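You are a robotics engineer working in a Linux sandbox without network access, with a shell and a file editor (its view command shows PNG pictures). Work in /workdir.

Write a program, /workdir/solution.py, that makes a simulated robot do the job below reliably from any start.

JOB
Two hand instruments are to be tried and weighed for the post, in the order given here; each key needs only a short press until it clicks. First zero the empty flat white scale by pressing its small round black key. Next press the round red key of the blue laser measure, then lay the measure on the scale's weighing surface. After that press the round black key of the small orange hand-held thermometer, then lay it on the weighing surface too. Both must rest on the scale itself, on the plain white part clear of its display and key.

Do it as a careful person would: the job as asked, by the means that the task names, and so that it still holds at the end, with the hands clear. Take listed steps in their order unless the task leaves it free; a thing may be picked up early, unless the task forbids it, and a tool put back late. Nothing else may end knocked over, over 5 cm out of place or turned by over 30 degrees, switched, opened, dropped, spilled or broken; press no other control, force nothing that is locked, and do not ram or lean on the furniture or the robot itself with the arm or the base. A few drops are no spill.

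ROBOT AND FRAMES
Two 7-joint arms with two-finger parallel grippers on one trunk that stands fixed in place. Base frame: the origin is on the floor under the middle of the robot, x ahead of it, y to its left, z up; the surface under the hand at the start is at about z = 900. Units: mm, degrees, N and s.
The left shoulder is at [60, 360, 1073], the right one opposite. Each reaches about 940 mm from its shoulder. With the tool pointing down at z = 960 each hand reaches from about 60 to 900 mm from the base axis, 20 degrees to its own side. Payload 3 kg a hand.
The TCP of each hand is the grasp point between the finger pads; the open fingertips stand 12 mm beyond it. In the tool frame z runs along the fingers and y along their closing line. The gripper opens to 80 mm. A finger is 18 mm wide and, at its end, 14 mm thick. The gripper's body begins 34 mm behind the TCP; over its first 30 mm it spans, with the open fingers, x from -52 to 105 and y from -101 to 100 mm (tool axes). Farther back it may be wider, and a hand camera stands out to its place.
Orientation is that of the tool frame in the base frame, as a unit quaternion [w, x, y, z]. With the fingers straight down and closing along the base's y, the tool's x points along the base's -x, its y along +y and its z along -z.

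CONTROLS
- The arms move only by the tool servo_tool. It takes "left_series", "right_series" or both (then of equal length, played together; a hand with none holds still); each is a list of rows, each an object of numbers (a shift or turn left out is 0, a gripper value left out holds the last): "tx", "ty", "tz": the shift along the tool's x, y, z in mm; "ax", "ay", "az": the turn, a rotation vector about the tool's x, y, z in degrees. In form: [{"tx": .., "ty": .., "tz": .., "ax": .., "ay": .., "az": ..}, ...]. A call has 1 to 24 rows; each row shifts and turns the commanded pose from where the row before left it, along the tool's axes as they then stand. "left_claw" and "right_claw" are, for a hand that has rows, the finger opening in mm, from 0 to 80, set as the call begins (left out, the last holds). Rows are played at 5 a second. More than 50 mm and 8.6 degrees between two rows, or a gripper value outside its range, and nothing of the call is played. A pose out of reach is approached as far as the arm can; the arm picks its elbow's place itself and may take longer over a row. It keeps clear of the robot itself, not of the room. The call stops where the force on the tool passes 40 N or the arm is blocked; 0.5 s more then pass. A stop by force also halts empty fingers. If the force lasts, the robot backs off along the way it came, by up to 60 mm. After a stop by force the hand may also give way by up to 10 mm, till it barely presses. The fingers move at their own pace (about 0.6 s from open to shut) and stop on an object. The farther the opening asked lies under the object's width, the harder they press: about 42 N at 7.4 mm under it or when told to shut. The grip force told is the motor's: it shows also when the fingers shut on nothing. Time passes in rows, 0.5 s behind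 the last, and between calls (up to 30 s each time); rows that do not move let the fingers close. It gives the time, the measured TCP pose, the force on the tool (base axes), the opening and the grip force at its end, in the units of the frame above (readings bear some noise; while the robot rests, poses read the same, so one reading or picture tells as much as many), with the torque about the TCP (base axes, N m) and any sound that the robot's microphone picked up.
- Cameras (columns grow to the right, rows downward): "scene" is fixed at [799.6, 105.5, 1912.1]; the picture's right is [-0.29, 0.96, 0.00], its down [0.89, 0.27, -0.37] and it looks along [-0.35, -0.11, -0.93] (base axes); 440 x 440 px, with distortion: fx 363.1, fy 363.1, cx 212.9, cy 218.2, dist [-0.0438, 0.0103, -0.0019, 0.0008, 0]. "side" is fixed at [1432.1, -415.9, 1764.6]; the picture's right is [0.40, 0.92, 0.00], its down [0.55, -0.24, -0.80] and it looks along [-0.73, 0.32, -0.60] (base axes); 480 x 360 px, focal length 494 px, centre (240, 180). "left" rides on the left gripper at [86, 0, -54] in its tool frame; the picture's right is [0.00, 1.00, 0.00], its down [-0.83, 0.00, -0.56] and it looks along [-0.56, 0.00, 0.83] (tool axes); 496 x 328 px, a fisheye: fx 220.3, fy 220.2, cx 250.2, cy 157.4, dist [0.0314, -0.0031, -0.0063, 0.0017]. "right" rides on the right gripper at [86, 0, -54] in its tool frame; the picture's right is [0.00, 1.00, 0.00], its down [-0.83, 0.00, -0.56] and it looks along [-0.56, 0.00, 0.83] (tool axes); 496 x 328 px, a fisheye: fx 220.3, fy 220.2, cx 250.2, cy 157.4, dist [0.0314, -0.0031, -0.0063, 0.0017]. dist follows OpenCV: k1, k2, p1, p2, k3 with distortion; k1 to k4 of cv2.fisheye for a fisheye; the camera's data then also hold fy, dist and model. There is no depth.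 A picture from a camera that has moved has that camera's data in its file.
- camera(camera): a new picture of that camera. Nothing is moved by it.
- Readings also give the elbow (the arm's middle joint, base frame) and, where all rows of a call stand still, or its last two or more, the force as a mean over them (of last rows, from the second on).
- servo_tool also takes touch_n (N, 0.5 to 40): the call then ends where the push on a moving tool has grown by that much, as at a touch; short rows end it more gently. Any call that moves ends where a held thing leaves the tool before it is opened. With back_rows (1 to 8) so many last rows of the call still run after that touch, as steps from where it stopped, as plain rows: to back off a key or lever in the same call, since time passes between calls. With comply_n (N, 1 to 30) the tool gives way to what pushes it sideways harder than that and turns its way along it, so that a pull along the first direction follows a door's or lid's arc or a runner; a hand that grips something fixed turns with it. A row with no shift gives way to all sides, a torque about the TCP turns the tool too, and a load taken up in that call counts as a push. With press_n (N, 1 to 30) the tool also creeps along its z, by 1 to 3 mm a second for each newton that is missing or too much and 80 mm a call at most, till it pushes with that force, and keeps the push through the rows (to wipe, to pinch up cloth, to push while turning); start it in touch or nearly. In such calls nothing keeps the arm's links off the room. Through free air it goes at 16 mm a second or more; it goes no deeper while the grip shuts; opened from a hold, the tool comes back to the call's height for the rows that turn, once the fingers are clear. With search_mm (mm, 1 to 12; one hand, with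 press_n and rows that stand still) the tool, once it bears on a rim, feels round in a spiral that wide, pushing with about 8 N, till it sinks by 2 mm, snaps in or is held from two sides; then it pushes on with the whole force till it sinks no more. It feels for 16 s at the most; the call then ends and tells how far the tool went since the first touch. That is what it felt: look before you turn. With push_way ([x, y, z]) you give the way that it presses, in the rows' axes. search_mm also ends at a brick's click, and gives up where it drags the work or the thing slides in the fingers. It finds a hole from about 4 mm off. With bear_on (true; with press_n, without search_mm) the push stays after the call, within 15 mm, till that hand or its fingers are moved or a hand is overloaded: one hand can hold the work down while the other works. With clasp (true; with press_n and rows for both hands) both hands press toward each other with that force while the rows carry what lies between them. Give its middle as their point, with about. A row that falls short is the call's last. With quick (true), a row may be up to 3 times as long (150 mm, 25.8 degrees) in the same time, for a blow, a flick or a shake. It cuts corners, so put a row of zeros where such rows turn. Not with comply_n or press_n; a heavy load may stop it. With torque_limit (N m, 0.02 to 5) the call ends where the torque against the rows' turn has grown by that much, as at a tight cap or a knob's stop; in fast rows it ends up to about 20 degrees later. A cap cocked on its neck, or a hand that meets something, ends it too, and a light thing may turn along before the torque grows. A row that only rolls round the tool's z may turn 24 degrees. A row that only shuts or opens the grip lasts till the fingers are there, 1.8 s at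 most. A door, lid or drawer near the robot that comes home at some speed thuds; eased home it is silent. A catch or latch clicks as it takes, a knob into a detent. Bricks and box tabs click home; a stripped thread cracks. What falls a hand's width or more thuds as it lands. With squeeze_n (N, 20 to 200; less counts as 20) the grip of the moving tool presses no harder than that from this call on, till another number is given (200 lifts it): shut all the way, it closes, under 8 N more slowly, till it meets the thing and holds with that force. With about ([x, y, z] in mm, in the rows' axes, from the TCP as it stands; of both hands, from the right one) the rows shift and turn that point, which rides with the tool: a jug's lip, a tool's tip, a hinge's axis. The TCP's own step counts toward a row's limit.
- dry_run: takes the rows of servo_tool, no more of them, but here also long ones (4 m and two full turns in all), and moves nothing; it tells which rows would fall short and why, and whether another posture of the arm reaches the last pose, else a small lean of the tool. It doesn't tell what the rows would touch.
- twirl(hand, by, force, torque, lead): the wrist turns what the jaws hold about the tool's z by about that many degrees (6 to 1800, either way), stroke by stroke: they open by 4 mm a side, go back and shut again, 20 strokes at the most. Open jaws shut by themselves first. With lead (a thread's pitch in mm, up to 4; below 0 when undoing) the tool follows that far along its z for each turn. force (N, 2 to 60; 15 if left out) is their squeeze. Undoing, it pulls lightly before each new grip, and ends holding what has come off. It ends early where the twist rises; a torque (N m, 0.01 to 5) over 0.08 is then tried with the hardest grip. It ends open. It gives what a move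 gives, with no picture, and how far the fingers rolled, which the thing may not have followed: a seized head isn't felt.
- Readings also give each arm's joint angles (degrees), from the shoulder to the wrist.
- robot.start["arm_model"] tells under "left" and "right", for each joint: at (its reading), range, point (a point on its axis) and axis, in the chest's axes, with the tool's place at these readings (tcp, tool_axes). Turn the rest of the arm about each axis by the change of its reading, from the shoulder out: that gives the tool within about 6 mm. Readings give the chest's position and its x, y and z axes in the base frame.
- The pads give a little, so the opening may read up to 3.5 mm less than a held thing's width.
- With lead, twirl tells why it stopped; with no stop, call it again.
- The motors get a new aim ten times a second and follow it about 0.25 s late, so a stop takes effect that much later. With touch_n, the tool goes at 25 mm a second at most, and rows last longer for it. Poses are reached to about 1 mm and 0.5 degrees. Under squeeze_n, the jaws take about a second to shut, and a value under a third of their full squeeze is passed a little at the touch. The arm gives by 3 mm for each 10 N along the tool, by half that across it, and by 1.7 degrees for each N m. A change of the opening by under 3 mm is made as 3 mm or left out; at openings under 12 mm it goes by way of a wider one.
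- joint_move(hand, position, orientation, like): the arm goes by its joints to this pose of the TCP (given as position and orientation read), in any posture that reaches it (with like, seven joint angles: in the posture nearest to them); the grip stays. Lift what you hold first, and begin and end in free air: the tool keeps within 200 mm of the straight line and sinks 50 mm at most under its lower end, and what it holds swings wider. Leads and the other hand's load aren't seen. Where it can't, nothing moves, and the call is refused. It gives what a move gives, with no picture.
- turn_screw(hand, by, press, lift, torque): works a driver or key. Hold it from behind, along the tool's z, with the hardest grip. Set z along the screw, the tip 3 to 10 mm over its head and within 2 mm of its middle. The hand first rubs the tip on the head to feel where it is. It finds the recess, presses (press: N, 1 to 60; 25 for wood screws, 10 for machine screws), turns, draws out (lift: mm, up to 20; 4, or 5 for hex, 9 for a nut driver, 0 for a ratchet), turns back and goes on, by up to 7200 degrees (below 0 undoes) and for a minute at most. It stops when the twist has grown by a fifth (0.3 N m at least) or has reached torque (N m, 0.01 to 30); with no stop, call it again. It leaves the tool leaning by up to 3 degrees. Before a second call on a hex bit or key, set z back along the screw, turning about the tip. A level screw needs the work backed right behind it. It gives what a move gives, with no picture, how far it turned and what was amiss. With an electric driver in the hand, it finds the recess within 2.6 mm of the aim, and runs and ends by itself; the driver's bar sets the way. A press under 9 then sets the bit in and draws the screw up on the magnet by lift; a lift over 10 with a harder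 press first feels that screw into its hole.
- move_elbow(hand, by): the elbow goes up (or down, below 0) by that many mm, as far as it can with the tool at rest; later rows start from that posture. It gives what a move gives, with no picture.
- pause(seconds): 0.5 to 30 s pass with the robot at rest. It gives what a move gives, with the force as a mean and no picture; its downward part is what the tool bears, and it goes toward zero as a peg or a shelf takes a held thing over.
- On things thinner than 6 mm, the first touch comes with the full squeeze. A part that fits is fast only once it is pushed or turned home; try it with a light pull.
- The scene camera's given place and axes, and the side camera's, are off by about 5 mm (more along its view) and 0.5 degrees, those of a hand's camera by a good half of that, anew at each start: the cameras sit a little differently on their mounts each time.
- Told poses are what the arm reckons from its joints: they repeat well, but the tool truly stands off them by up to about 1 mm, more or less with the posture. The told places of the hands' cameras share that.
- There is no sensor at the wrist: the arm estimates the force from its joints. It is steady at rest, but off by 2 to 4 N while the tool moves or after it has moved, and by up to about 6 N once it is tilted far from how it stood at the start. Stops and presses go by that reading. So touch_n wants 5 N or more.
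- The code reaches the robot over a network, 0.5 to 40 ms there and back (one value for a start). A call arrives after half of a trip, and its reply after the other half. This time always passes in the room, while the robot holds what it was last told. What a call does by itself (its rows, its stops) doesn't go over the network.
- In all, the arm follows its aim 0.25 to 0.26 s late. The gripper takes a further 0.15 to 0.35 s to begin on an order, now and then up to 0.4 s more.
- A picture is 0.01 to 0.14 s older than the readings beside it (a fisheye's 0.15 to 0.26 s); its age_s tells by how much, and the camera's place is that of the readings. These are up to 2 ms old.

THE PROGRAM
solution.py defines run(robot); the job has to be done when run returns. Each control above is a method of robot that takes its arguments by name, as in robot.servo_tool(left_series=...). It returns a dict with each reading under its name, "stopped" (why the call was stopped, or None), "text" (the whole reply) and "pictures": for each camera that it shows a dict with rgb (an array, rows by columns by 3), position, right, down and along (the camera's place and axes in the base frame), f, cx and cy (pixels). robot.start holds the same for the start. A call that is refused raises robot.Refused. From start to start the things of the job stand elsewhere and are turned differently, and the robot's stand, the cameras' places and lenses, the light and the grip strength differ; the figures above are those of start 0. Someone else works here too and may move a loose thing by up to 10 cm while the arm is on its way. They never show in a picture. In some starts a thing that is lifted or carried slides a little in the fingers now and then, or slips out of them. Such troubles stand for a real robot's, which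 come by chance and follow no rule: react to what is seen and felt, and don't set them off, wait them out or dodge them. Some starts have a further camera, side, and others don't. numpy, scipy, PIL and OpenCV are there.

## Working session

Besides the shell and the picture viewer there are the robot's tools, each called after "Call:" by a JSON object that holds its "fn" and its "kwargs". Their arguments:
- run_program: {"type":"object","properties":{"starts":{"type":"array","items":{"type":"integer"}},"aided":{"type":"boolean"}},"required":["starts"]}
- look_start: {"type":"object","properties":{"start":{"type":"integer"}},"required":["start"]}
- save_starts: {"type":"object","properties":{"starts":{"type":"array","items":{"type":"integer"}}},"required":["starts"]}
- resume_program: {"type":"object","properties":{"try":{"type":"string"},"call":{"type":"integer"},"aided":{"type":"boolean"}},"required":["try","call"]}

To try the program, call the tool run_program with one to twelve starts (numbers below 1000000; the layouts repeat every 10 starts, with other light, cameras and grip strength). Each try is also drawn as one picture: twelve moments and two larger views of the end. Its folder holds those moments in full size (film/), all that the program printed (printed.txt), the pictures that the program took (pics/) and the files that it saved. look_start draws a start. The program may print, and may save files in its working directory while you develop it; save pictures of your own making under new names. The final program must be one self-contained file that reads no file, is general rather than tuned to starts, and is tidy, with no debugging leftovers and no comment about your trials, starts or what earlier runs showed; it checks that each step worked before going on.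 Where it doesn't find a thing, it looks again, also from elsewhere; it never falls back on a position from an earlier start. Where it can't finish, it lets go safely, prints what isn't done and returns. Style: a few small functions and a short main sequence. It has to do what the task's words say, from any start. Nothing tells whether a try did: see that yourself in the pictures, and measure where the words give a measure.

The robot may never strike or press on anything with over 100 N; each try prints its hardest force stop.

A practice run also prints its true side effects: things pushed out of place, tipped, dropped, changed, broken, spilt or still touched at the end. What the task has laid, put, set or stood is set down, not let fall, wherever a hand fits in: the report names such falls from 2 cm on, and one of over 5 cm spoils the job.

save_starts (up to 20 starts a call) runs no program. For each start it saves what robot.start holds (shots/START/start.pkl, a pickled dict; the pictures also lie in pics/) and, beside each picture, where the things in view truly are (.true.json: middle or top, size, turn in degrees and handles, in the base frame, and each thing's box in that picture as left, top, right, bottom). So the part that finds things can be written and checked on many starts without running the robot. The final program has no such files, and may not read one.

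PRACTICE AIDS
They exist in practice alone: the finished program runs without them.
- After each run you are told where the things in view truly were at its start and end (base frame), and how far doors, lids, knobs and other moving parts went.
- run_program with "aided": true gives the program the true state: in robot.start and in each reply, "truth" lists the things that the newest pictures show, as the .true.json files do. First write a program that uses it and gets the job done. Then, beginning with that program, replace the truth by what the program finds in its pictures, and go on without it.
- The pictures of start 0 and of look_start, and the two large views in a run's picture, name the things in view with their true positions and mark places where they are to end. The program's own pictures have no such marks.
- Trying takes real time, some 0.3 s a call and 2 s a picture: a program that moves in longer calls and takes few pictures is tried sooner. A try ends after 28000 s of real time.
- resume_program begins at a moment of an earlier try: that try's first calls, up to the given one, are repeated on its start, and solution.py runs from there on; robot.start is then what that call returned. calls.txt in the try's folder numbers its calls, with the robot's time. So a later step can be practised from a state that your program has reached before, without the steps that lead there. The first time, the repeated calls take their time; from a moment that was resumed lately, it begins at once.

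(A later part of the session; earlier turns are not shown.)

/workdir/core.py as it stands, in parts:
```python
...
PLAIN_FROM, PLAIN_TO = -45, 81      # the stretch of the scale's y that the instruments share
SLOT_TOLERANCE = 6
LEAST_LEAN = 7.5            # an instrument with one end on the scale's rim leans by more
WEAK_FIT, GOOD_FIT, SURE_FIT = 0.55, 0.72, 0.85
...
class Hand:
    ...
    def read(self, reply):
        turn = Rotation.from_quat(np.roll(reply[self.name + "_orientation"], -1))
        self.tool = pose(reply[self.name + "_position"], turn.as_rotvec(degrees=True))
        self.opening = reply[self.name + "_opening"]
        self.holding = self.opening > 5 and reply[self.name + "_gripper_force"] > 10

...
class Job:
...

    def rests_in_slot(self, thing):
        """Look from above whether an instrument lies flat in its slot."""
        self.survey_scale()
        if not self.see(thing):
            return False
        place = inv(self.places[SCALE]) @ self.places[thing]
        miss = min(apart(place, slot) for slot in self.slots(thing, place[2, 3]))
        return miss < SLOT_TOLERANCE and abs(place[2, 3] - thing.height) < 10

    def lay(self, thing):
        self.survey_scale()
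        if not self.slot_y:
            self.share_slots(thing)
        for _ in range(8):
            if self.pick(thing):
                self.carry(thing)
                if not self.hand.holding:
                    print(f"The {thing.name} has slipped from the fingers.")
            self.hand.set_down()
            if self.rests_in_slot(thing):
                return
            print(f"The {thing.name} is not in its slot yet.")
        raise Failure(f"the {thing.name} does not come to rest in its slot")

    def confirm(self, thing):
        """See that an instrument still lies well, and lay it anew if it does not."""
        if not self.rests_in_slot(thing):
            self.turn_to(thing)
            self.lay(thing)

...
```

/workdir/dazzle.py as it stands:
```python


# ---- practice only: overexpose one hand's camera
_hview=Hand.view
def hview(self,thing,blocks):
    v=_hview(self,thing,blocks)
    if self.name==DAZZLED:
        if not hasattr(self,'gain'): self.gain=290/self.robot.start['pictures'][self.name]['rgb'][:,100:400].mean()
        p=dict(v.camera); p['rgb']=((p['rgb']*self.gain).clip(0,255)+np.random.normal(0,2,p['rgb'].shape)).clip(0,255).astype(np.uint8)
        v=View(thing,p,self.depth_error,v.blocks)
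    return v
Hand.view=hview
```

View /workdir/runs/025_start3655/film.png

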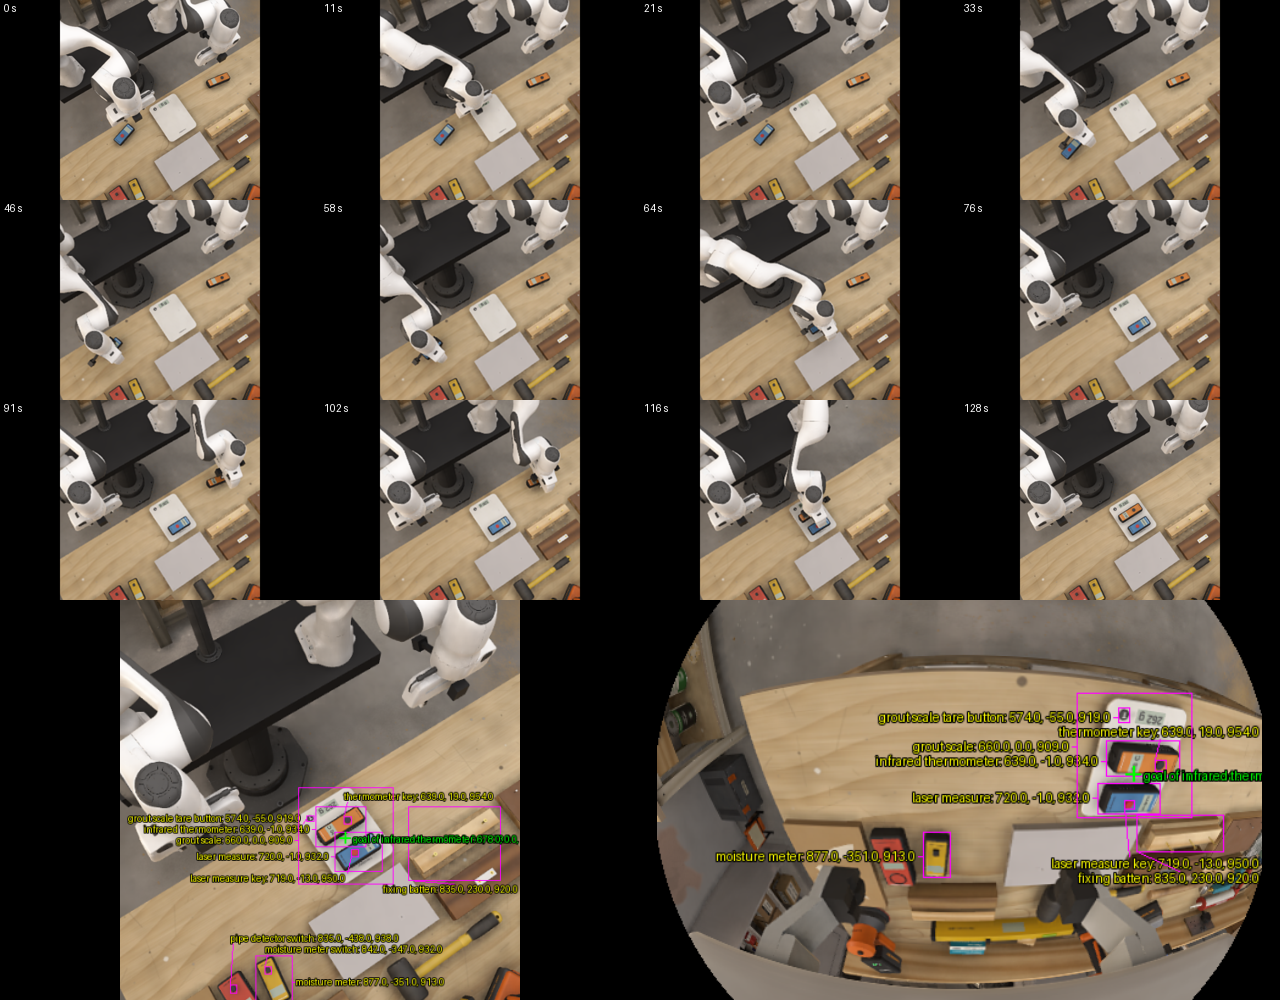

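```bash
cd /workdir && (cat core.py; echo 'DAZZLED="right"'; cat dazzle.py hook.py) > solution.py
```

```text
(no output)
```

Call:
{"fn": "run_program", "kwargs": {"starts": [7002,7004,7007,7009], "aided": true}}

```text
start 7002: the program ran to its end; ended at 214 s after 174 calls; force stops 0; side effects: none; picture: runs/026_start7002/film.png
truly, at the start (base frame, mm): grout scale tare button middle [624.0, -55.0, 919.0], slid to -0.0 (shut 0.0, open 2.0); laser measure key middle [679.0, -144.0, 932.0], slid to -0.0 (shut 0.0, open 3.0); laser measure middle [668.0, -140.0, 914.0], turned 73.0 degrees; grout scale pan top [728.0, 0.0, 918.0], turned -90.0 degrees; thermometer key middle [645.0, 221.0, 936.0], slid to -0.0 (shut 0.0, open 3.0); infrared thermometer middle [660.0, 208.0, 916.0], turned -131.0 degrees; grout scale middle [710.0, 0.0, 909.0], turned -90.0 degrees; fixing batten middle [885.0, 230.0, 920.0], turned -90.0 degrees
truly, at the end (base frame, mm): grout scale tare button middle [624.0, -55.0, 919.0], slid to -0.0 (shut 0.0, open 2.0); laser measure key middle [766.0, 0.0, 950.0], slid to -0.0 (shut 0.0, open 3.0); laser measure middle [766.0, -12.0, 932.0], turned -179.0 degrees; grout scale pan top [728.0, 0.0, 918.0], turned -90.0 degrees; thermometer key middle [686.0, 19.0, 954.0], slid to -0.0 (shut 0.0, open 3.0); infrared thermometer middle [686.0, -1.0, 934.0], turned 180.0 degrees; third batten screw middle [885.0, 150.0, 956.0], slid to 0.0 (shut 0.0, open 29.0)
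truly, parts that move: grout scale tare button slides from 0 (shut) to 2 (open) mm: -0 at the start, -0 to -0 on the way, -0 at the end; laser measure key slides from 0 (shut) to 3 (open) mm: -0 at the start, -0 to -0 on the way, -0 at the end; thermometer key slides from 0 (shut) to 3 (open) mm: -0 at the start, -0 to -0 on the way, -0 at the end; moisture meter switch slides from 0 (shut) to 12 (open) mm: 0 at the start, 0 to 0 on the way, 0 at the end; first dowel hole slides from 0 (shut) to 11 (open) mm: 0 at the start, 0 to 0 on the way, 0 at the end; fitting bench right drawer slides from 0 (shut) to 310 (open) mm: 0 at the start, 0 to 0 on the way, 0 at the end; fitting bench middle drawer slides from 0 (shut) to 310 (open) mm: 0 at the start, 0 to 0 on the way, 0 at the end; third panel pin slides from 0 (shut) to 16 (open) mm: 0 at the start, 0 to 0 on the way, 0 at the end
picks 5 Done: the scale is zeroed, and both instruments are tried and rest on it.

start 7004: the program ran to its end; ended at 137 s after 101 calls; force stops 0; side effects: none; picture: runs/026_start7004/film.png
truly, at the start (base frame, mm): grout scale tare button middle [624.0, -55.0, 919.0], slid to -0.0 (shut 0.0, open 2.0); laser measure key middle [787.0, -231.0, 932.0], slid to -0.0 (shut 0.0, open 3.0); laser measure middle [788.0, -219.0, 914.0], turned -7.0 degrees; grout scale pan top [728.0, 0.0, 918.0], turned -90.0 degrees; thermometer key middle [670.0, 421.0, 936.0], slid to -0.0 (shut 0.0, open 3.0); infrared thermometer middle [666.0, 402.0, 916.0], turned 168.0 degrees; fixing batten middle [885.0, 230.0, 920.0], turned -90.0 degrees; grout scale middle [710.0, 0.0, 909.0], turned -90.0 degrees
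truly, at the end (base frame, mm): grout scale tare button middle [624.0, -55.0, 919.0], slid to -0.0 (shut 0.0, open 2.0); laser measure key middle [767.0, -14.0, 950.0], slid to -0.0 (shut 0.0, open 3.0); laser measure middle [767.0, -2.0, 932.0], turned 0.0 degrees; grout scale pan top [728.0, 0.0, 918.0], turned -90.0 degrees; thermometer key middle [688.0, 17.0, 954.0], slid to -0.0 (shut 0.0, open 3.0); infrared thermometer middle [687.0, -3.0, 934.0], turned 180.0 degrees; moisture meter switch middle [892.0, -347.0, 932.0], slid to 0.0 (shut 0.0, open 12.0); third batten screw middle [885.0, 150.0, 956.0], slid to 0.0 (shut 0.0, open 29.0)
truly, parts that move: grout scale tare button slides from 0 (shut) to 2 (open) mm: -0 at the start, -0 to -0 on the way, -0 at the end; laser measure key slides from 0 (shut) to 3 (open) mm: -0 at the start, -0 to -0 on the way, -0 at the end; thermometer key slides from 0 (shut) to 3 (open) mm: -0 at the start, -0 to -0 on the way, -0 at the end; moisture meter switch slides from 0 (shut) to 12 (open) mm: 0 at the start, 0 to 0 on the way, 0 at the end; fitting bench right drawer slides from 0 (shut) to 310 (open) mm: 0 at the start, 0 to 0 on the way, 0 at the end; fitting bench middle drawer slides from 0 (shut) to 310 (open) mm: 0 at the start, 0 to 0 on the way, 0 at the end; third panel pin slides from 0 (shut) to 16 (open) mm: 0 at the start, 0 to 0 on the way, 0 at the end; pipe detector switch slides from 0 (shut) to 12 (open) mm: 0 at the start, 0 to 0 on the way, 0 at the end
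picks 2 Done: the scale is zeroed, and both instruments are tried and rest on it.

start 7007: the program ran to its end; ended at 133 s after 95 calls; force stops 0; side effects: none; picture: runs/026_start7007/film.png
truly, at the start (base frame, mm): grout scale tare button middle [624.0, -5.0, 919.0], slid to -0.0 (shut 0.0, open 2.0); laser measure key middle [656.0, -140.0, 932.0], slid to -0.0 (shut 0.0, open 3.0); laser measure middle [645.0, -143.0, 914.0], turned 106.0 degrees; grout scale pan top [728.0, 50.0, 918.0], turned -90.0 degrees; thermometer key middle [786.0, 318.0, 936.0], slid to -0.0 (shut 0.0, open 3.0); infrared thermometer middle [775.0, 302.0, 916.0], turned 146.0 degrees; grout scale middle [710.0, 50.0, 909.0], turned -90.0 degrees
truly, at the end (base frame, mm): grout scale tare button middle [624.0, -5.0, 919.0], slid to -0.0 (shut 0.0, open 2.0); laser measure key middle [690.0, 58.0, 950.0], slid to -0.0 (shut 0.0, open 3.0); laser measure middle [690.0, 46.0, 932.0], turned 180.0 degrees; grout scale pan top [728.0, 50.0, 918.0], turned -90.0 degrees; thermometer key middle [767.0, 71.0, 954.0], slid to -0.0 (shut 0.0, open 3.0); infrared thermometer middle [767.0, 51.0, 934.0], turned 179.0 degrees; grout scale middle [710.0, 50.0, 909.0], turned -90.0 degrees; third batten screw middle [885.0, 200.0, 956.0], slid to 0.0 (shut 0.0, open 29.0); pipe detector switch middle [885.0, -388.0, 938.0], slid to 0.0 (shut 0.0, open 12.0); moisture meter switch middle [892.0, -297.0, 932.0], slid to 0.0 (shut 0.0, open 12.0); fixing batten middle [885.0, 280.0, 920.0], turned -90.0 degrees
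truly, parts that move: grout scale tare button slides from 0 (shut) to 2 (open) mm: -0 at the start, -0 to -0 on the way, -0 at the end; laser measure key slides from 0 (shut) to 3 (open) mm: -0 at the start, -0 to -0 on the way, -0 at the end; thermometer key slides from 0 (shut) to 3 (open) mm: -0 at the start, -0 to -0 on the way, -0 at the end; pipe detector switch slides from 0 (shut) to 12 (open) mm: 0 at the start, 0 to 0 on the way, 0 at the end; moisture meter switch slides from 0 (shut) to 12 (open) mm: 0 at the start, 0 to 0 on the way, 0 at the end; fitting bench right drawer slides from 0 (shut) to 310 (open) mm: 0 at the start, 0 to 0 on the way, 0 at the end; fitting bench middle drawer slides from 0 (shut) to 310 (open) mm: 0 at the start, 0 to 0 on the way, 0 at the end; third batten screw slides from 0 (shut) to 29 (open) mm: 0 at the start, 0 to 0 on the way, 0 at the end
picks 2 Done: the scale is zeroed, and both instruments are tried and rest on it.

start 7009: the program ran to its end; ended at 139 s after 98 calls; force stops 0; side effects: none; picture: runs/026_start7009/film.png
truly, at the start (base frame, mm): grout scale tare button middle [524.0, -105.0, 919.0], slid to -0.0 (shut 0.0, open 2.0); laser measure key middle [620.0, -327.0, 932.0], slid to -0.0 (shut 0.0, open 3.0); laser measure middle [622.0, -339.0, 914.0], turned -171.0 degrees; grout scale pan top [628.0, -50.0, 918.0], turned -90.0 degrees; thermometer key middle [584.0, 327.0, 936.0], slid to -0.0 (shut 0.0, open 3.0); infrared thermometer middle [596.0, 343.0, 916.0], turned -38.0 degrees; second batten screw middle [785.0, 180.0, 956.0], slid to 0.0 (shut 0.0, open 29.0); first batten screw middle [785.0, 260.0, 956.0], slid to 0.0 (shut 0.0, open 29.0); third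 batten screw middle [785.0, 100.0, 956.0], slid to 0.0 (shut 0.0, open 29.0); fixing batten middle [785.0, 180.0, 920.0], turned -90.0 degrees; grout scale middle [610.0, -50.0, 909.0], turned -90.0 degrees; moisture meter switch middle [792.0, -397.0, 932.0], slid to 0.0 (shut 0.0, open 12.0); old cabinet rail middle [900.0, 180.0, 919.0], turned -90.0 degrees; moisture meter middle [827.0, -401.0, 913.0], turned -96.0 degrees; pipe detector switch middle [785.0, -488.0, 938.0], slid to 0.0 (shut 0.0, open 12.0); marked side panel middle [835.0, -115.0, 909.0], turned -90.0 degrees
truly, at the end (base frame, mm): grout scale tare button middle [524.0, -105.0, 919.0], slid to -0.0 (shut 0.0, open 2.0); laser measure key middle [667.0, -38.0, 950.0], slid to -0.0 (shut 0.0, open 3.0); laser measure middle [667.0, -50.0, 932.0], turned -180.0 degrees; grout scale pan top [628.0, -50.0, 918.0], turned -90.0 degrees; thermometer key middle [589.0, -70.0, 954.0], slid to -0.0 (shut 0.0, open 3.0); infrared thermometer middle [589.0, -50.0, 934.0], turned 0.0 degrees; first batten screw middle [785.0, 260.0, 956.0], slid to 0.0 (shut 0.0, open 29.0); second batten screw middle [785.0, 180.0, 956.0], slid to 0.0 (shut 0.0, open 29.0); moisture meter switch middle [792.0, -397.0, 932.0], slid to 0.0 (shut 0.0, open 12.0); fixing batten middle [785.0, 180.0, 920.0], turned -90.0 degrees; grout scale middle [610.0, -50.0, 909.0], turned -90.0 degrees; third batten screw middle [785.0, 100.0, 956.0], slid to 0.0 (shut 0.0, open 29.0); pipe detector switch middle [785.0, -488.0, 938.0], slid to 0.0 (shut 0.0, open 12.0); moisture meter middle [827.0, -401.0, 913.0], turned -96.0 degrees; pinned back panel middle [815.0, 470.0, 916.0], turned -90.0 degrees; pipe detector middle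 [830.0, -485.0, 916.0], turned -87.0 degrees
truly, parts that move: grout scale tare button slides from 0 (shut) to 2 (open) mm: -0 at the start, -0 to -0 on the way, -0 at the end; laser measure key slides from 0 (shut) to 3 (open) mm: -0 at the start, -0 to -0 on the way, -0 at the end; thermometer key slides from 0 (shut) to 3 (open) mm: -0 at the start, -0 to -0 on the way, -0 at the end; second batten screw slides from 0 (shut) to 29 (open) mm: 0 at the start, 0 to 0 on the way, 0 at the end; first batten screw slides from 0 (shut) to 29 (open) mm: 0 at the start, 0 to 0 on the way, 0 at the end; third batten screw slides from 0 (shut) to 29 (open) mm: 0 at the start, 0 to 0 on the way, 0 at the end; moisture meter switch slides from 0 (shut) to 12 (open) mm: 0 at the start, 0 to 0 on the way, 0 at the end; pipe detector switch slides from 0 (shut) to 12 (open) mm: 0 at the start, 0 to 0 on the way, 0 at the end
picks 2 Done: the scale is zeroed, and both instruments are tried and rest on it.
```

```bash
cd /workdir && cut -c1-150 runs/026_start7002/out.txt; echo; grep -v held runs/026_start7004/out.txt | cut -c1-150 | head -22
```

```text
  3.2 scale  [ 475.  298. 1273.] 0.99 at [711.8  -7.6 916.5] yaw -90.0 tilt 0
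  3.2 scale  [ 474. -300. 1274.] None 
  8.5 scale  [ 540.  -64. 1015.] None 
  8.5 scale  [ 475.  298. 1273.] 0.96 err [ 2.3 -7.9 -1.9] [ 0.   0.  -0.1] true [710.0, 0.0, 909.0] -90.0 0
14.4 right [626.1 -62.8 950.4] 0.0 ['a touch in row 12; it went on from row 23', 'heard: click']
  17.6 laser  [ 475.  298. 1273.] 0.96 err [  3.9 -10.6  -5.1] [ 0.   0.  -1.6] true [668.0, -140.0, 914.0] 73.0 0
  17.6 laser  [ 473. -301. 1276.] 0.85 err [-17.7 -17.9  36.2] [ 8.9 -3.1  3.8] true [668.0, -140.0, 914.0] 73.0 0
  25.7 laser  [ 601. -127. 1027.] 1.00 err [ 1.5 -1.3  2.8] [0.  0.  0.3] true [668.0, -140.0, 914.0] 73.0 0
  26.5 laser  [ 597. -119. 1035.] 0.99 err [ 0.2 -1.2  4. ] [0.  0.  0.2] true [668.0, -140.0, 914.0] 73.0 0
32.2 right [ 679.7 -144.9  963.6] 0.0 ['a touch in row 15; it went on from row 23', 'heard: click']
  36.8 scale  [ 713.  -94. 1140.] None 
  36.8 scale  [ 475.  298. 1273.] 0.98 err [ 2.3 -7.6 -1.7] [ 0.   0.  -0.1] true [710.0, 0.0, 909.0] -90.0 0
pick laser measure
  42.6 laser  [ 586. -117. 1018.] 0.96 err [ 2.9 -2.2  0.3] [0.  0.  0.6] true [668.0, -140.0, 914.0] 73.0 0
  44.2 laser  [ 590. -117. 1016.] 0.95 err [ 2.9 -1.8  0.7] [0.  0.  0.1] true [668.0, -140.0, 914.0] 73.0 0
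  50.3 laser held [ 588. -117.  973.] 1.00 err [ 4.  -1.5  0.9] [0.  0.  0.5] true [667.0, -141.0, 915.0] 73.0 0
  51.3 laser held [ 589. -115. 1003.] 1.00 err [ 3.3 -1.6  0.7] [0. 0. 0.] true [668.0, -140.0, 944.0] 73.0 0
  54.7 laser held [ 767. -245. 1003.] 1.00 err [1.2 2.6 1.4] [ 0.   0.  -0.5] true [767.0, -162.0, 944.0] 180.0 0
  56.9 scale  [ 767.  -94. 1002.] None 
  56.9 scale  [ 475.  298. 1273.] 0.98 err [ 2.6 -8.2 -2.5] [ 0.  0. -0.] true [710.0, 0.0, 909.0] -90.0 0
  56.9 laser held [ 766.  -93. 1001.] 1.00 err [1.4 2.6 1.8] [0.  0.  0.1] true [766.0, -10.0, 942.0] 180.0 0
61.6 right [767.6  -7.4 938. ] 50.2 ['stopped in row 12 (right hand): the force on the tool changed by as much as was asked; the']
  65.8 scale  [ 713.  -93. 1140.] None 
  65.8 scale  [ 475.  298. 1273.] 0.93 err [ 2.8 -8.9 -3.3] [0.  0.  0.2] true [710.0, 0.0, 909.0] -90.0 0
  65.8 laser  [ 712.  -93. 1140.] 0.96 err [ 0.1 -0.2  7. ] [ 0.  0. -0.] true [767.0, -10.0, 932.0] 180.0 0
The laser measure is not in its slot yet.
pick laser measure
  69.5 laser  [ 767.  -97. 1041.] 0.90 err [1.7 2.2 2.1] [ 0.   0.  -0.2] true [767.0, -10.0, 932.0] 180.0 0
  70.3 laser  [ 769.  -93. 1035.] 0.90 err [1.8 3.2 0.8] [ 0.   0.  -0.2] true [767.0, -10.0, 932.0] 180.0 0
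  75.6 laser held [769. -93. 991.] 1.00 err [1.6 2.8 1.8] [ 0.   0.  -0.8] true [769.0, -10.0, 933.0] 180.0 0
  76.5 laser held [768. -92. 999.] 1.00 err [1.5 3.4 1.5] [ 0.   0.  -0.1] true [767.0, -10.0, 941.0] -180.0 0
  77.3 laser held [ 769.  -92. 1001.] 1.00 err [1.8 3.6 1.1] [ 0.   0.  -0.8] true [767.0, -10.0, 942.0] -179.0 0
  78.1 scale  [ 768.  -94. 1000.] None 
  78.1 scale  [ 475.  298. 1273.] 0.97 err [ 2.4 -8.  -2.1] [ 0.  0. -0.] true [710.0, 0.0, 909.0] -90.0 0
  78.1 laser held [ 768.  -94. 1000.] 1.00 err [1.4 2.8 1. ] [ 0.   0.  -0.8] true [767.0, -11.0, 942.0] -179.0 0
82.3 right [768.1  -8.6 937.5] 50.2 ['stopped in row 8 (right hand): the force on the tool changed by as much as was asked; the ']
  86.3 scale  [ 714.  -95. 1137.] None 
  86.3 scale  [ 475.  298. 1273.] 0.93 err [ 2.8 -8.9 -3.4] [0.  0.  0.2] true [710.0, 0.0, 909.0] -90.0 0
  86.3 laser  [ 714.  -95. 1138.] 0.88 err [-0.1  0.6  6.4] [ 0.   0.  -0.2] true [768.0, -12.0, 932.0] -180.0 0
  91.4 therm  [ 475.  298. 1273.] 0.89 err [ 2.8 -6.6 -4.5] [ 0.   0.  -0.1] true [660.0, 208.0, 916.0] -131.0 0
  91.4 therm  [ 475. -300. 1274.] None 
  101.8 therm  [ 585.  270. 1029.] 1.00 err [ 0.4 -5.4 -2.6] [ 0.   0.  -0.4] true [660.0, 208.0, 916.0] -131.0 0
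106.5 left [644.6 216.2 967.1] 0.0 ['a touch in row 11; it went on from row 23', 'heard: click']
  109.5 scale  [ 715.   78. 1141.] 0.98 err [-3.6 -1.2 -0.5] [ 0.   0.  -0.2] true [710.0, 0.0, 909.0] -90.0 0
pick thermometer
  112.7 therm  [ 597.  259. 1017.] 1.00 err [ 0.3 -3.7 -1.4] [ 0.   0.  -0.4] true [660.0, 208.0, 916.0] -131.0 0
  117.8 therm held [596. 262. 977.] 0.97 err [-0.2 -3.9 -0.9] [ 0.  0. -0.] true [658.0, 206.0, 917.0] -132.0 0
  118.9 therm held [ 598.  263. 1009.] 0.92 err [-0.6 -2.9 -0.7] [ 0.   0.  -0.4] true [661.0, 207.0, 948.0] -131.0 0
  120.9 therm held [ 688.  235. 1010.] 0.97 err [-2.  -0.6 -0.8] [0.  0.  0.2] true [687.0, 150.0, 949.0] -180.0 0
  123.1 scale  [ 688.   85. 1010.] 0.98 err [-2.3 -2.3  0.9] [ 0.   0.  -0.1] true [710.0, 0.0, 909.0] -90.0 0
  123.1 therm held [ 688.   85. 1010.] 0.92 err [-1.8 -0.9 -0.3] [ 0.   0.  -0.2] true [686.0, 0.0, 949.0] 180.0 0
127.1 left [686.1  -2.3 939.5] 44.8 ['stopped in row 13 (left hand): the force on the tool changed by as much as was asked; the ']
  131.1 scale  [ 708.   85. 1144.] 0.98 err [-3.2 -0.6  1.2] [0.  0.  0.1] true [710.0, 0.0, 909.0] -90.0 0
  131.1 therm  [ 708.   85. 1143.] 0.88 err [-3.  -1.4 -2.9] [ 0.   0.  -0.4] true [686.0, 0.0, 934.0] 180.0 0
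  131.1 scale  [ 707.   85. 1143.] 0.98 err [-4.1 -0.8 -1.1] [0. 0. 0.] true [710.0, 0.0, 909.0] -90.0 0
  131.1 laser  [ 707.   85. 1143.] 1.00 err [-3.6 -0.5 -1.1] [0. 0. 0.] true [768.0, -12.0, 932.0] -180.0 0
  135.1 laser  [ 474.  299. 1276.] 1.00 err [ 1.8 -8.1 -1.8] [ 0.   0.  -0.2] true [768.0, -12.0, 932.0] -180.0 0
  135.1 laser  [ 475. -300. 1274.] 0.78 err [-4.6 -7.2  4.9] [0.  0.  0.4] true [768.0, -12.0, 932.0] -180.0 0
  144.9 scale  [ 707.  -87. 1141.] None 
  144.9 scale  [ 474.  299. 1276.] 0.92 err [ 1.2 -8.6 -1.2] [0.  0.  0.1] true [710.0, 0.0, 909.0] -90.0 0
pick laser measure
  149.3 laser  [ 770. -107. 1030.] 1.00 err [1.7 2.5 1.4] [ 0.  0. -0.] true [768.0, -12.0, 932.0] -180.0 0
  153.4 laser  [ 770.  -95. 1034.] 0.92 err [1.8 2.8 2. ] [0.  0.  0.1] true [768.0, -12.0, 932.0] -180.0 0
  159.0 laser held [770. -95. 992.] 1.00 err [1.3 3.1 1.7] [ 0.   0.  -0.8] true [770.0, -12.0, 933.0] 180.0 0
  159.8 laser held [ 771.  -96. 1003.] 1.00 err [0.9 3.5 1.6] [ 0.   0.  -0.5] true [769.0, -13.0, 943.0] -179.0 0
  160.8 laser held [ 767.  -95. 1004.] 1.00 err [1.6 3.6 1.3] [ 0.   0.  -0.5] true [766.0, -13.0, 944.0] -180.0 0
  161.7 scale  [ 767.  -94. 1004.] None 
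  161.7 scale  [ 474.  299. 1276.] 0.91 err [ 1.1 -8.6 -1.7] [0.  0.  0.4] true [710.0, 0.0, 909.0] -90.0 0
  161.7 laser held [ 767.  -94. 1004.] 1.00 err [1.7 3.7 1.8] [ 0.   0.  -0.8] true [765.0, -12.0, 944.0] -179.0 0
166.8 right [766.1  -8.4 938.6] 50.2 ['stopped in row 11 (right hand): the force on the tool changed by as much as was asked; the']
  171.6 scale  [ 712.  -93. 1142.] None 
  171.6 scale  [ 474.  299. 1276.] 0.95 err [ 1.1 -8.6 -1.6] [0.  0.  0.4] true [710.0, 0.0, 909.0] -90.0 0
  171.6 laser  [ 712.  -93. 1142.] 1.00 err [0.9 1.3 5.1] [ 0.   0.  -0.8] true [766.0, -12.0, 932.0] -179.0 0
  173.8 scale  [ 712.  -95. 1141.] None 
  173.8 scale  [ 474.  299. 1276.] 0.96 err [ 1.1 -8.5 -1.4] [0.  0.  0.3] true [710.0, 0.0, 909.0] -90.0 0
  173.8 therm  [ 712.  -95. 1141.] 1.00 err [1.8 1.3 2.7] [ 0.   0.  -0.5] true [686.0, 0.0, 934.0] 180.0 0
  179.1 therm  [ 474.  299. 1276.] 0.82 err [ 0.2 -7.1 -1.6] [0.  0.  0.1] true [686.0, 0.0, 934.0] 180.0 0
  179.1 therm  [ 475. -299. 1274.] None 
  188.4 scale  [ 712.   78. 1141.] 0.98 err [-3.4 -2.4 -0.5] [ 0.   0.  -0.2] true [710.0, 0.0, 909.0] -90.0 0
pick thermometer
  190.9 therm  [ 687.   79. 1037.] 0.99 err [-2.9 -1.6 -0.2] [ 0.   0.  -0.4] true [686.0, 0.0, 934.0] 180.0 0
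  191.7 therm  [ 685.   85. 1038.] 0.99 err [-3.5 -1.3 -0.4] [ 0.   0.  -0.3] true [686.0, 0.0, 934.0] 180.0 0
  196.9 therm held [685.  86. 997.] 0.95 err [-2.  -0.5 -0.4] [0.  0.  0.4] true [683.0, 0.0, 935.0] 179.0 0
  197.9 therm held [ 686.   85. 1011.] 0.92 err [-2.3 -1.  -0.5] [ 0.   0.  -0.1] true [685.0, -1.0, 948.0] 180.0 0
  198.7 therm held [ 687.   86. 1010.] 0.95 err [-2.1 -0.5 -0.3] [ 0.   0.  -0.1] true [686.0, 0.0, 948.0] 180.0 0
  199.6 scale  [ 688.   84. 1011.] 1.00 err [-2.7 -1.2 -0.3] [ 0.   0.  -0.1] true [710.0, 0.0, 909.0] -90.0 0
  199.6 therm held [ 688.   84. 1011.] 0.89 err [-2.4 -0.7 -0.4] [ 0.   0.  -0.1] true [687.0, -2.0, 949.0] 180.0 0
203.8 left [686.7  -1.7 941.5] 44.8 ['stopped in row 14 (left hand): the force on the tool changed by as much as was asked; the ']
  207.8 scale  [ 708.   85. 1142.] 0.98 err [-4.1 -1.  -1. ] [ 0.  0. -0.] true [710.0, 0.0, 909.0] -90.0 0
  207.8 therm  [ 708.   85. 1143.] 0.88 err [-2.9 -1.2 -2.1] [ 0.   0.  -0.3] true [686.0, -1.0, 934.0] 180.0 0
Done: the scale is zeroed, and both instruments are tried and rest on it.

  2.1 scale  [ 473.  301. 1273.] 0.99 at [710.8   0.4 922.1] yaw -90.3 tilt 0
  2.1 scale  [ 474. -300. 1274.] None 
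  8.9 scale  [ 538.  -53. 1020.] None 
  8.9 scale  [ 473.  301. 1273.] 0.95 err [ 1.  -0.1  3.4] [ 0.   0.  -0.1] true [710.0, 0.0, 909.0] -90.0 0
15.4 right [624.9 -55.1 949.7] 0.0 ['a touch in row 15; it went on from row 23', 'heard: click']
  19.6 laser  [ 473.  301. 1273.] None 
  19.6 laser  [ 474. -299. 1271.] 0.98 err [-10.3  -4.4   4.2] [ 0.   0.  -0.2] true [788.0, -219.0, 914.0] -7.0 0
  28.5 laser  [ 765. -319. 1030.] 1.00 err [ -0.8   4.1 -11.4] [ 0.   0.  -0.1] true [788.0, -219.0, 914.0] -7.0 0
  31.7 laser  [ 775. -310. 1016.] 1.00 err [ -1.3   3.7 -11.8] [ 0.   0.  -0.1] true [788.0, -219.0, 914.0] -7.0 0
35.4 right [ 784.9 -227.1  962.7] 0.0 ['a touch in row 6; it went on from row 23', 'heard: click']
  39.0 scale  [ 712.  -92. 1153.] 0.83 err [-0.6 -4.2 -1.6] [ 0.   0.  -0.2] true [710.0, 0.0, 909.0] -90.0 0
pick laser measure
  44.0 laser  [ 775. -305. 1009.] 1.00 err [-1.9 -2.6 -1.5] [ 0.  0. -0.] true [788.0, -219.0, 914.0] -7.0 0
  44.8 laser  [ 774. -311. 1021.] 0.89 err [-1.6 -3.3 -1.6] [ 0.   0.  -0.1] true [788.0, -219.0, 914.0] -7.0 0
  55.0 scale  [ 766.  -95. 1011.] 0.98 err [-1.4 -1.6 -2.4] [ 0.   0.  -0.3] true [710.0, 0.0, 909.0] -90.0 0
59.1 right [767.4  -3.9 936.2] 50.0 ['stopped in row 14 (right hand): the force on the tool changed by as much as was asked; the']
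  63.4 scale  [ 709.  -96. 1147.] 0.64 err [-3.  -5.2 -2.6] [ 0.   0.  -0.2] true [710.0, 0.0, 909.0] -90.0 0
  63.4 laser  [ 710.  -95. 1147.] 1.00 err [-2.5 -3.8  0.2] [ 0.   0.  -0.3] true [767.0, -2.0, 932.0] 0.0 0
  68.3 therm  [ 473.  301. 1273.] 0.84 err [-4.7 -0.9  6.1] [ 0.   0.  -0.8] true [666.0, 402.0, 916.0] 168.0 0
  68.3 therm  [ 469. -299. 1281.] None 
  78.9 therm  [ 684.  506. 1039.] 1.00 err [13.5 54.6  1.9] [0.  0.  0.5] true [653.0, 349.0, 916.0] 168.0 0
  79.7 therm  [ 687.  509. 1036.] None 
```

```bash
cd /workdir && python - <<'E'
s=open('core.py').read()
s=s.replace("SLOT_TOLERANCE = 6\n","LAY_TOLERANCE, END_TOLERANCE = 6, 10    # how far off its slot an instrument may lie\n")
s=s.replace("def rests_in_slot(self, thing):","def rests_in_slot(self, thing, tolerance):")
s=s.replace("miss < SLOT_TOLERANCE","miss < tolerance")
s=s.replace("            if self.rests_in_slot(thing):\n","            if self.rests_in_slot(thing, LAY_TOLERANCE):\n")
s=s.replace("        if not self.rests_in_slot(thing):\n","        if not self.rests_in_slot(thing, END_TOLERANCE):\n")
open('core.py','w').write(s)
E
cp core.py solution.py; grep -n "TOLERANCE\|tolerance" solution.py; python -m pyflakes solution.py 2>&1 | head; awk 'length>112' solution.py; python -c "import solution"
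```

```text
55:LAY_TOLERANCE, END_TOLERANCE = 6, 10    # how far off its slot an instrument may lie
454:    def rests_in_slot(self, thing, tolerance):
461:        return miss < tolerance and abs(place[2, 3] - thing.height) < 10
473:            if self.rests_in_slot(thing, LAY_TOLERANCE):
480:        if not self.rests_in_slot(thing, END_TOLERANCE):
python3.13: No module named pyflakes
```

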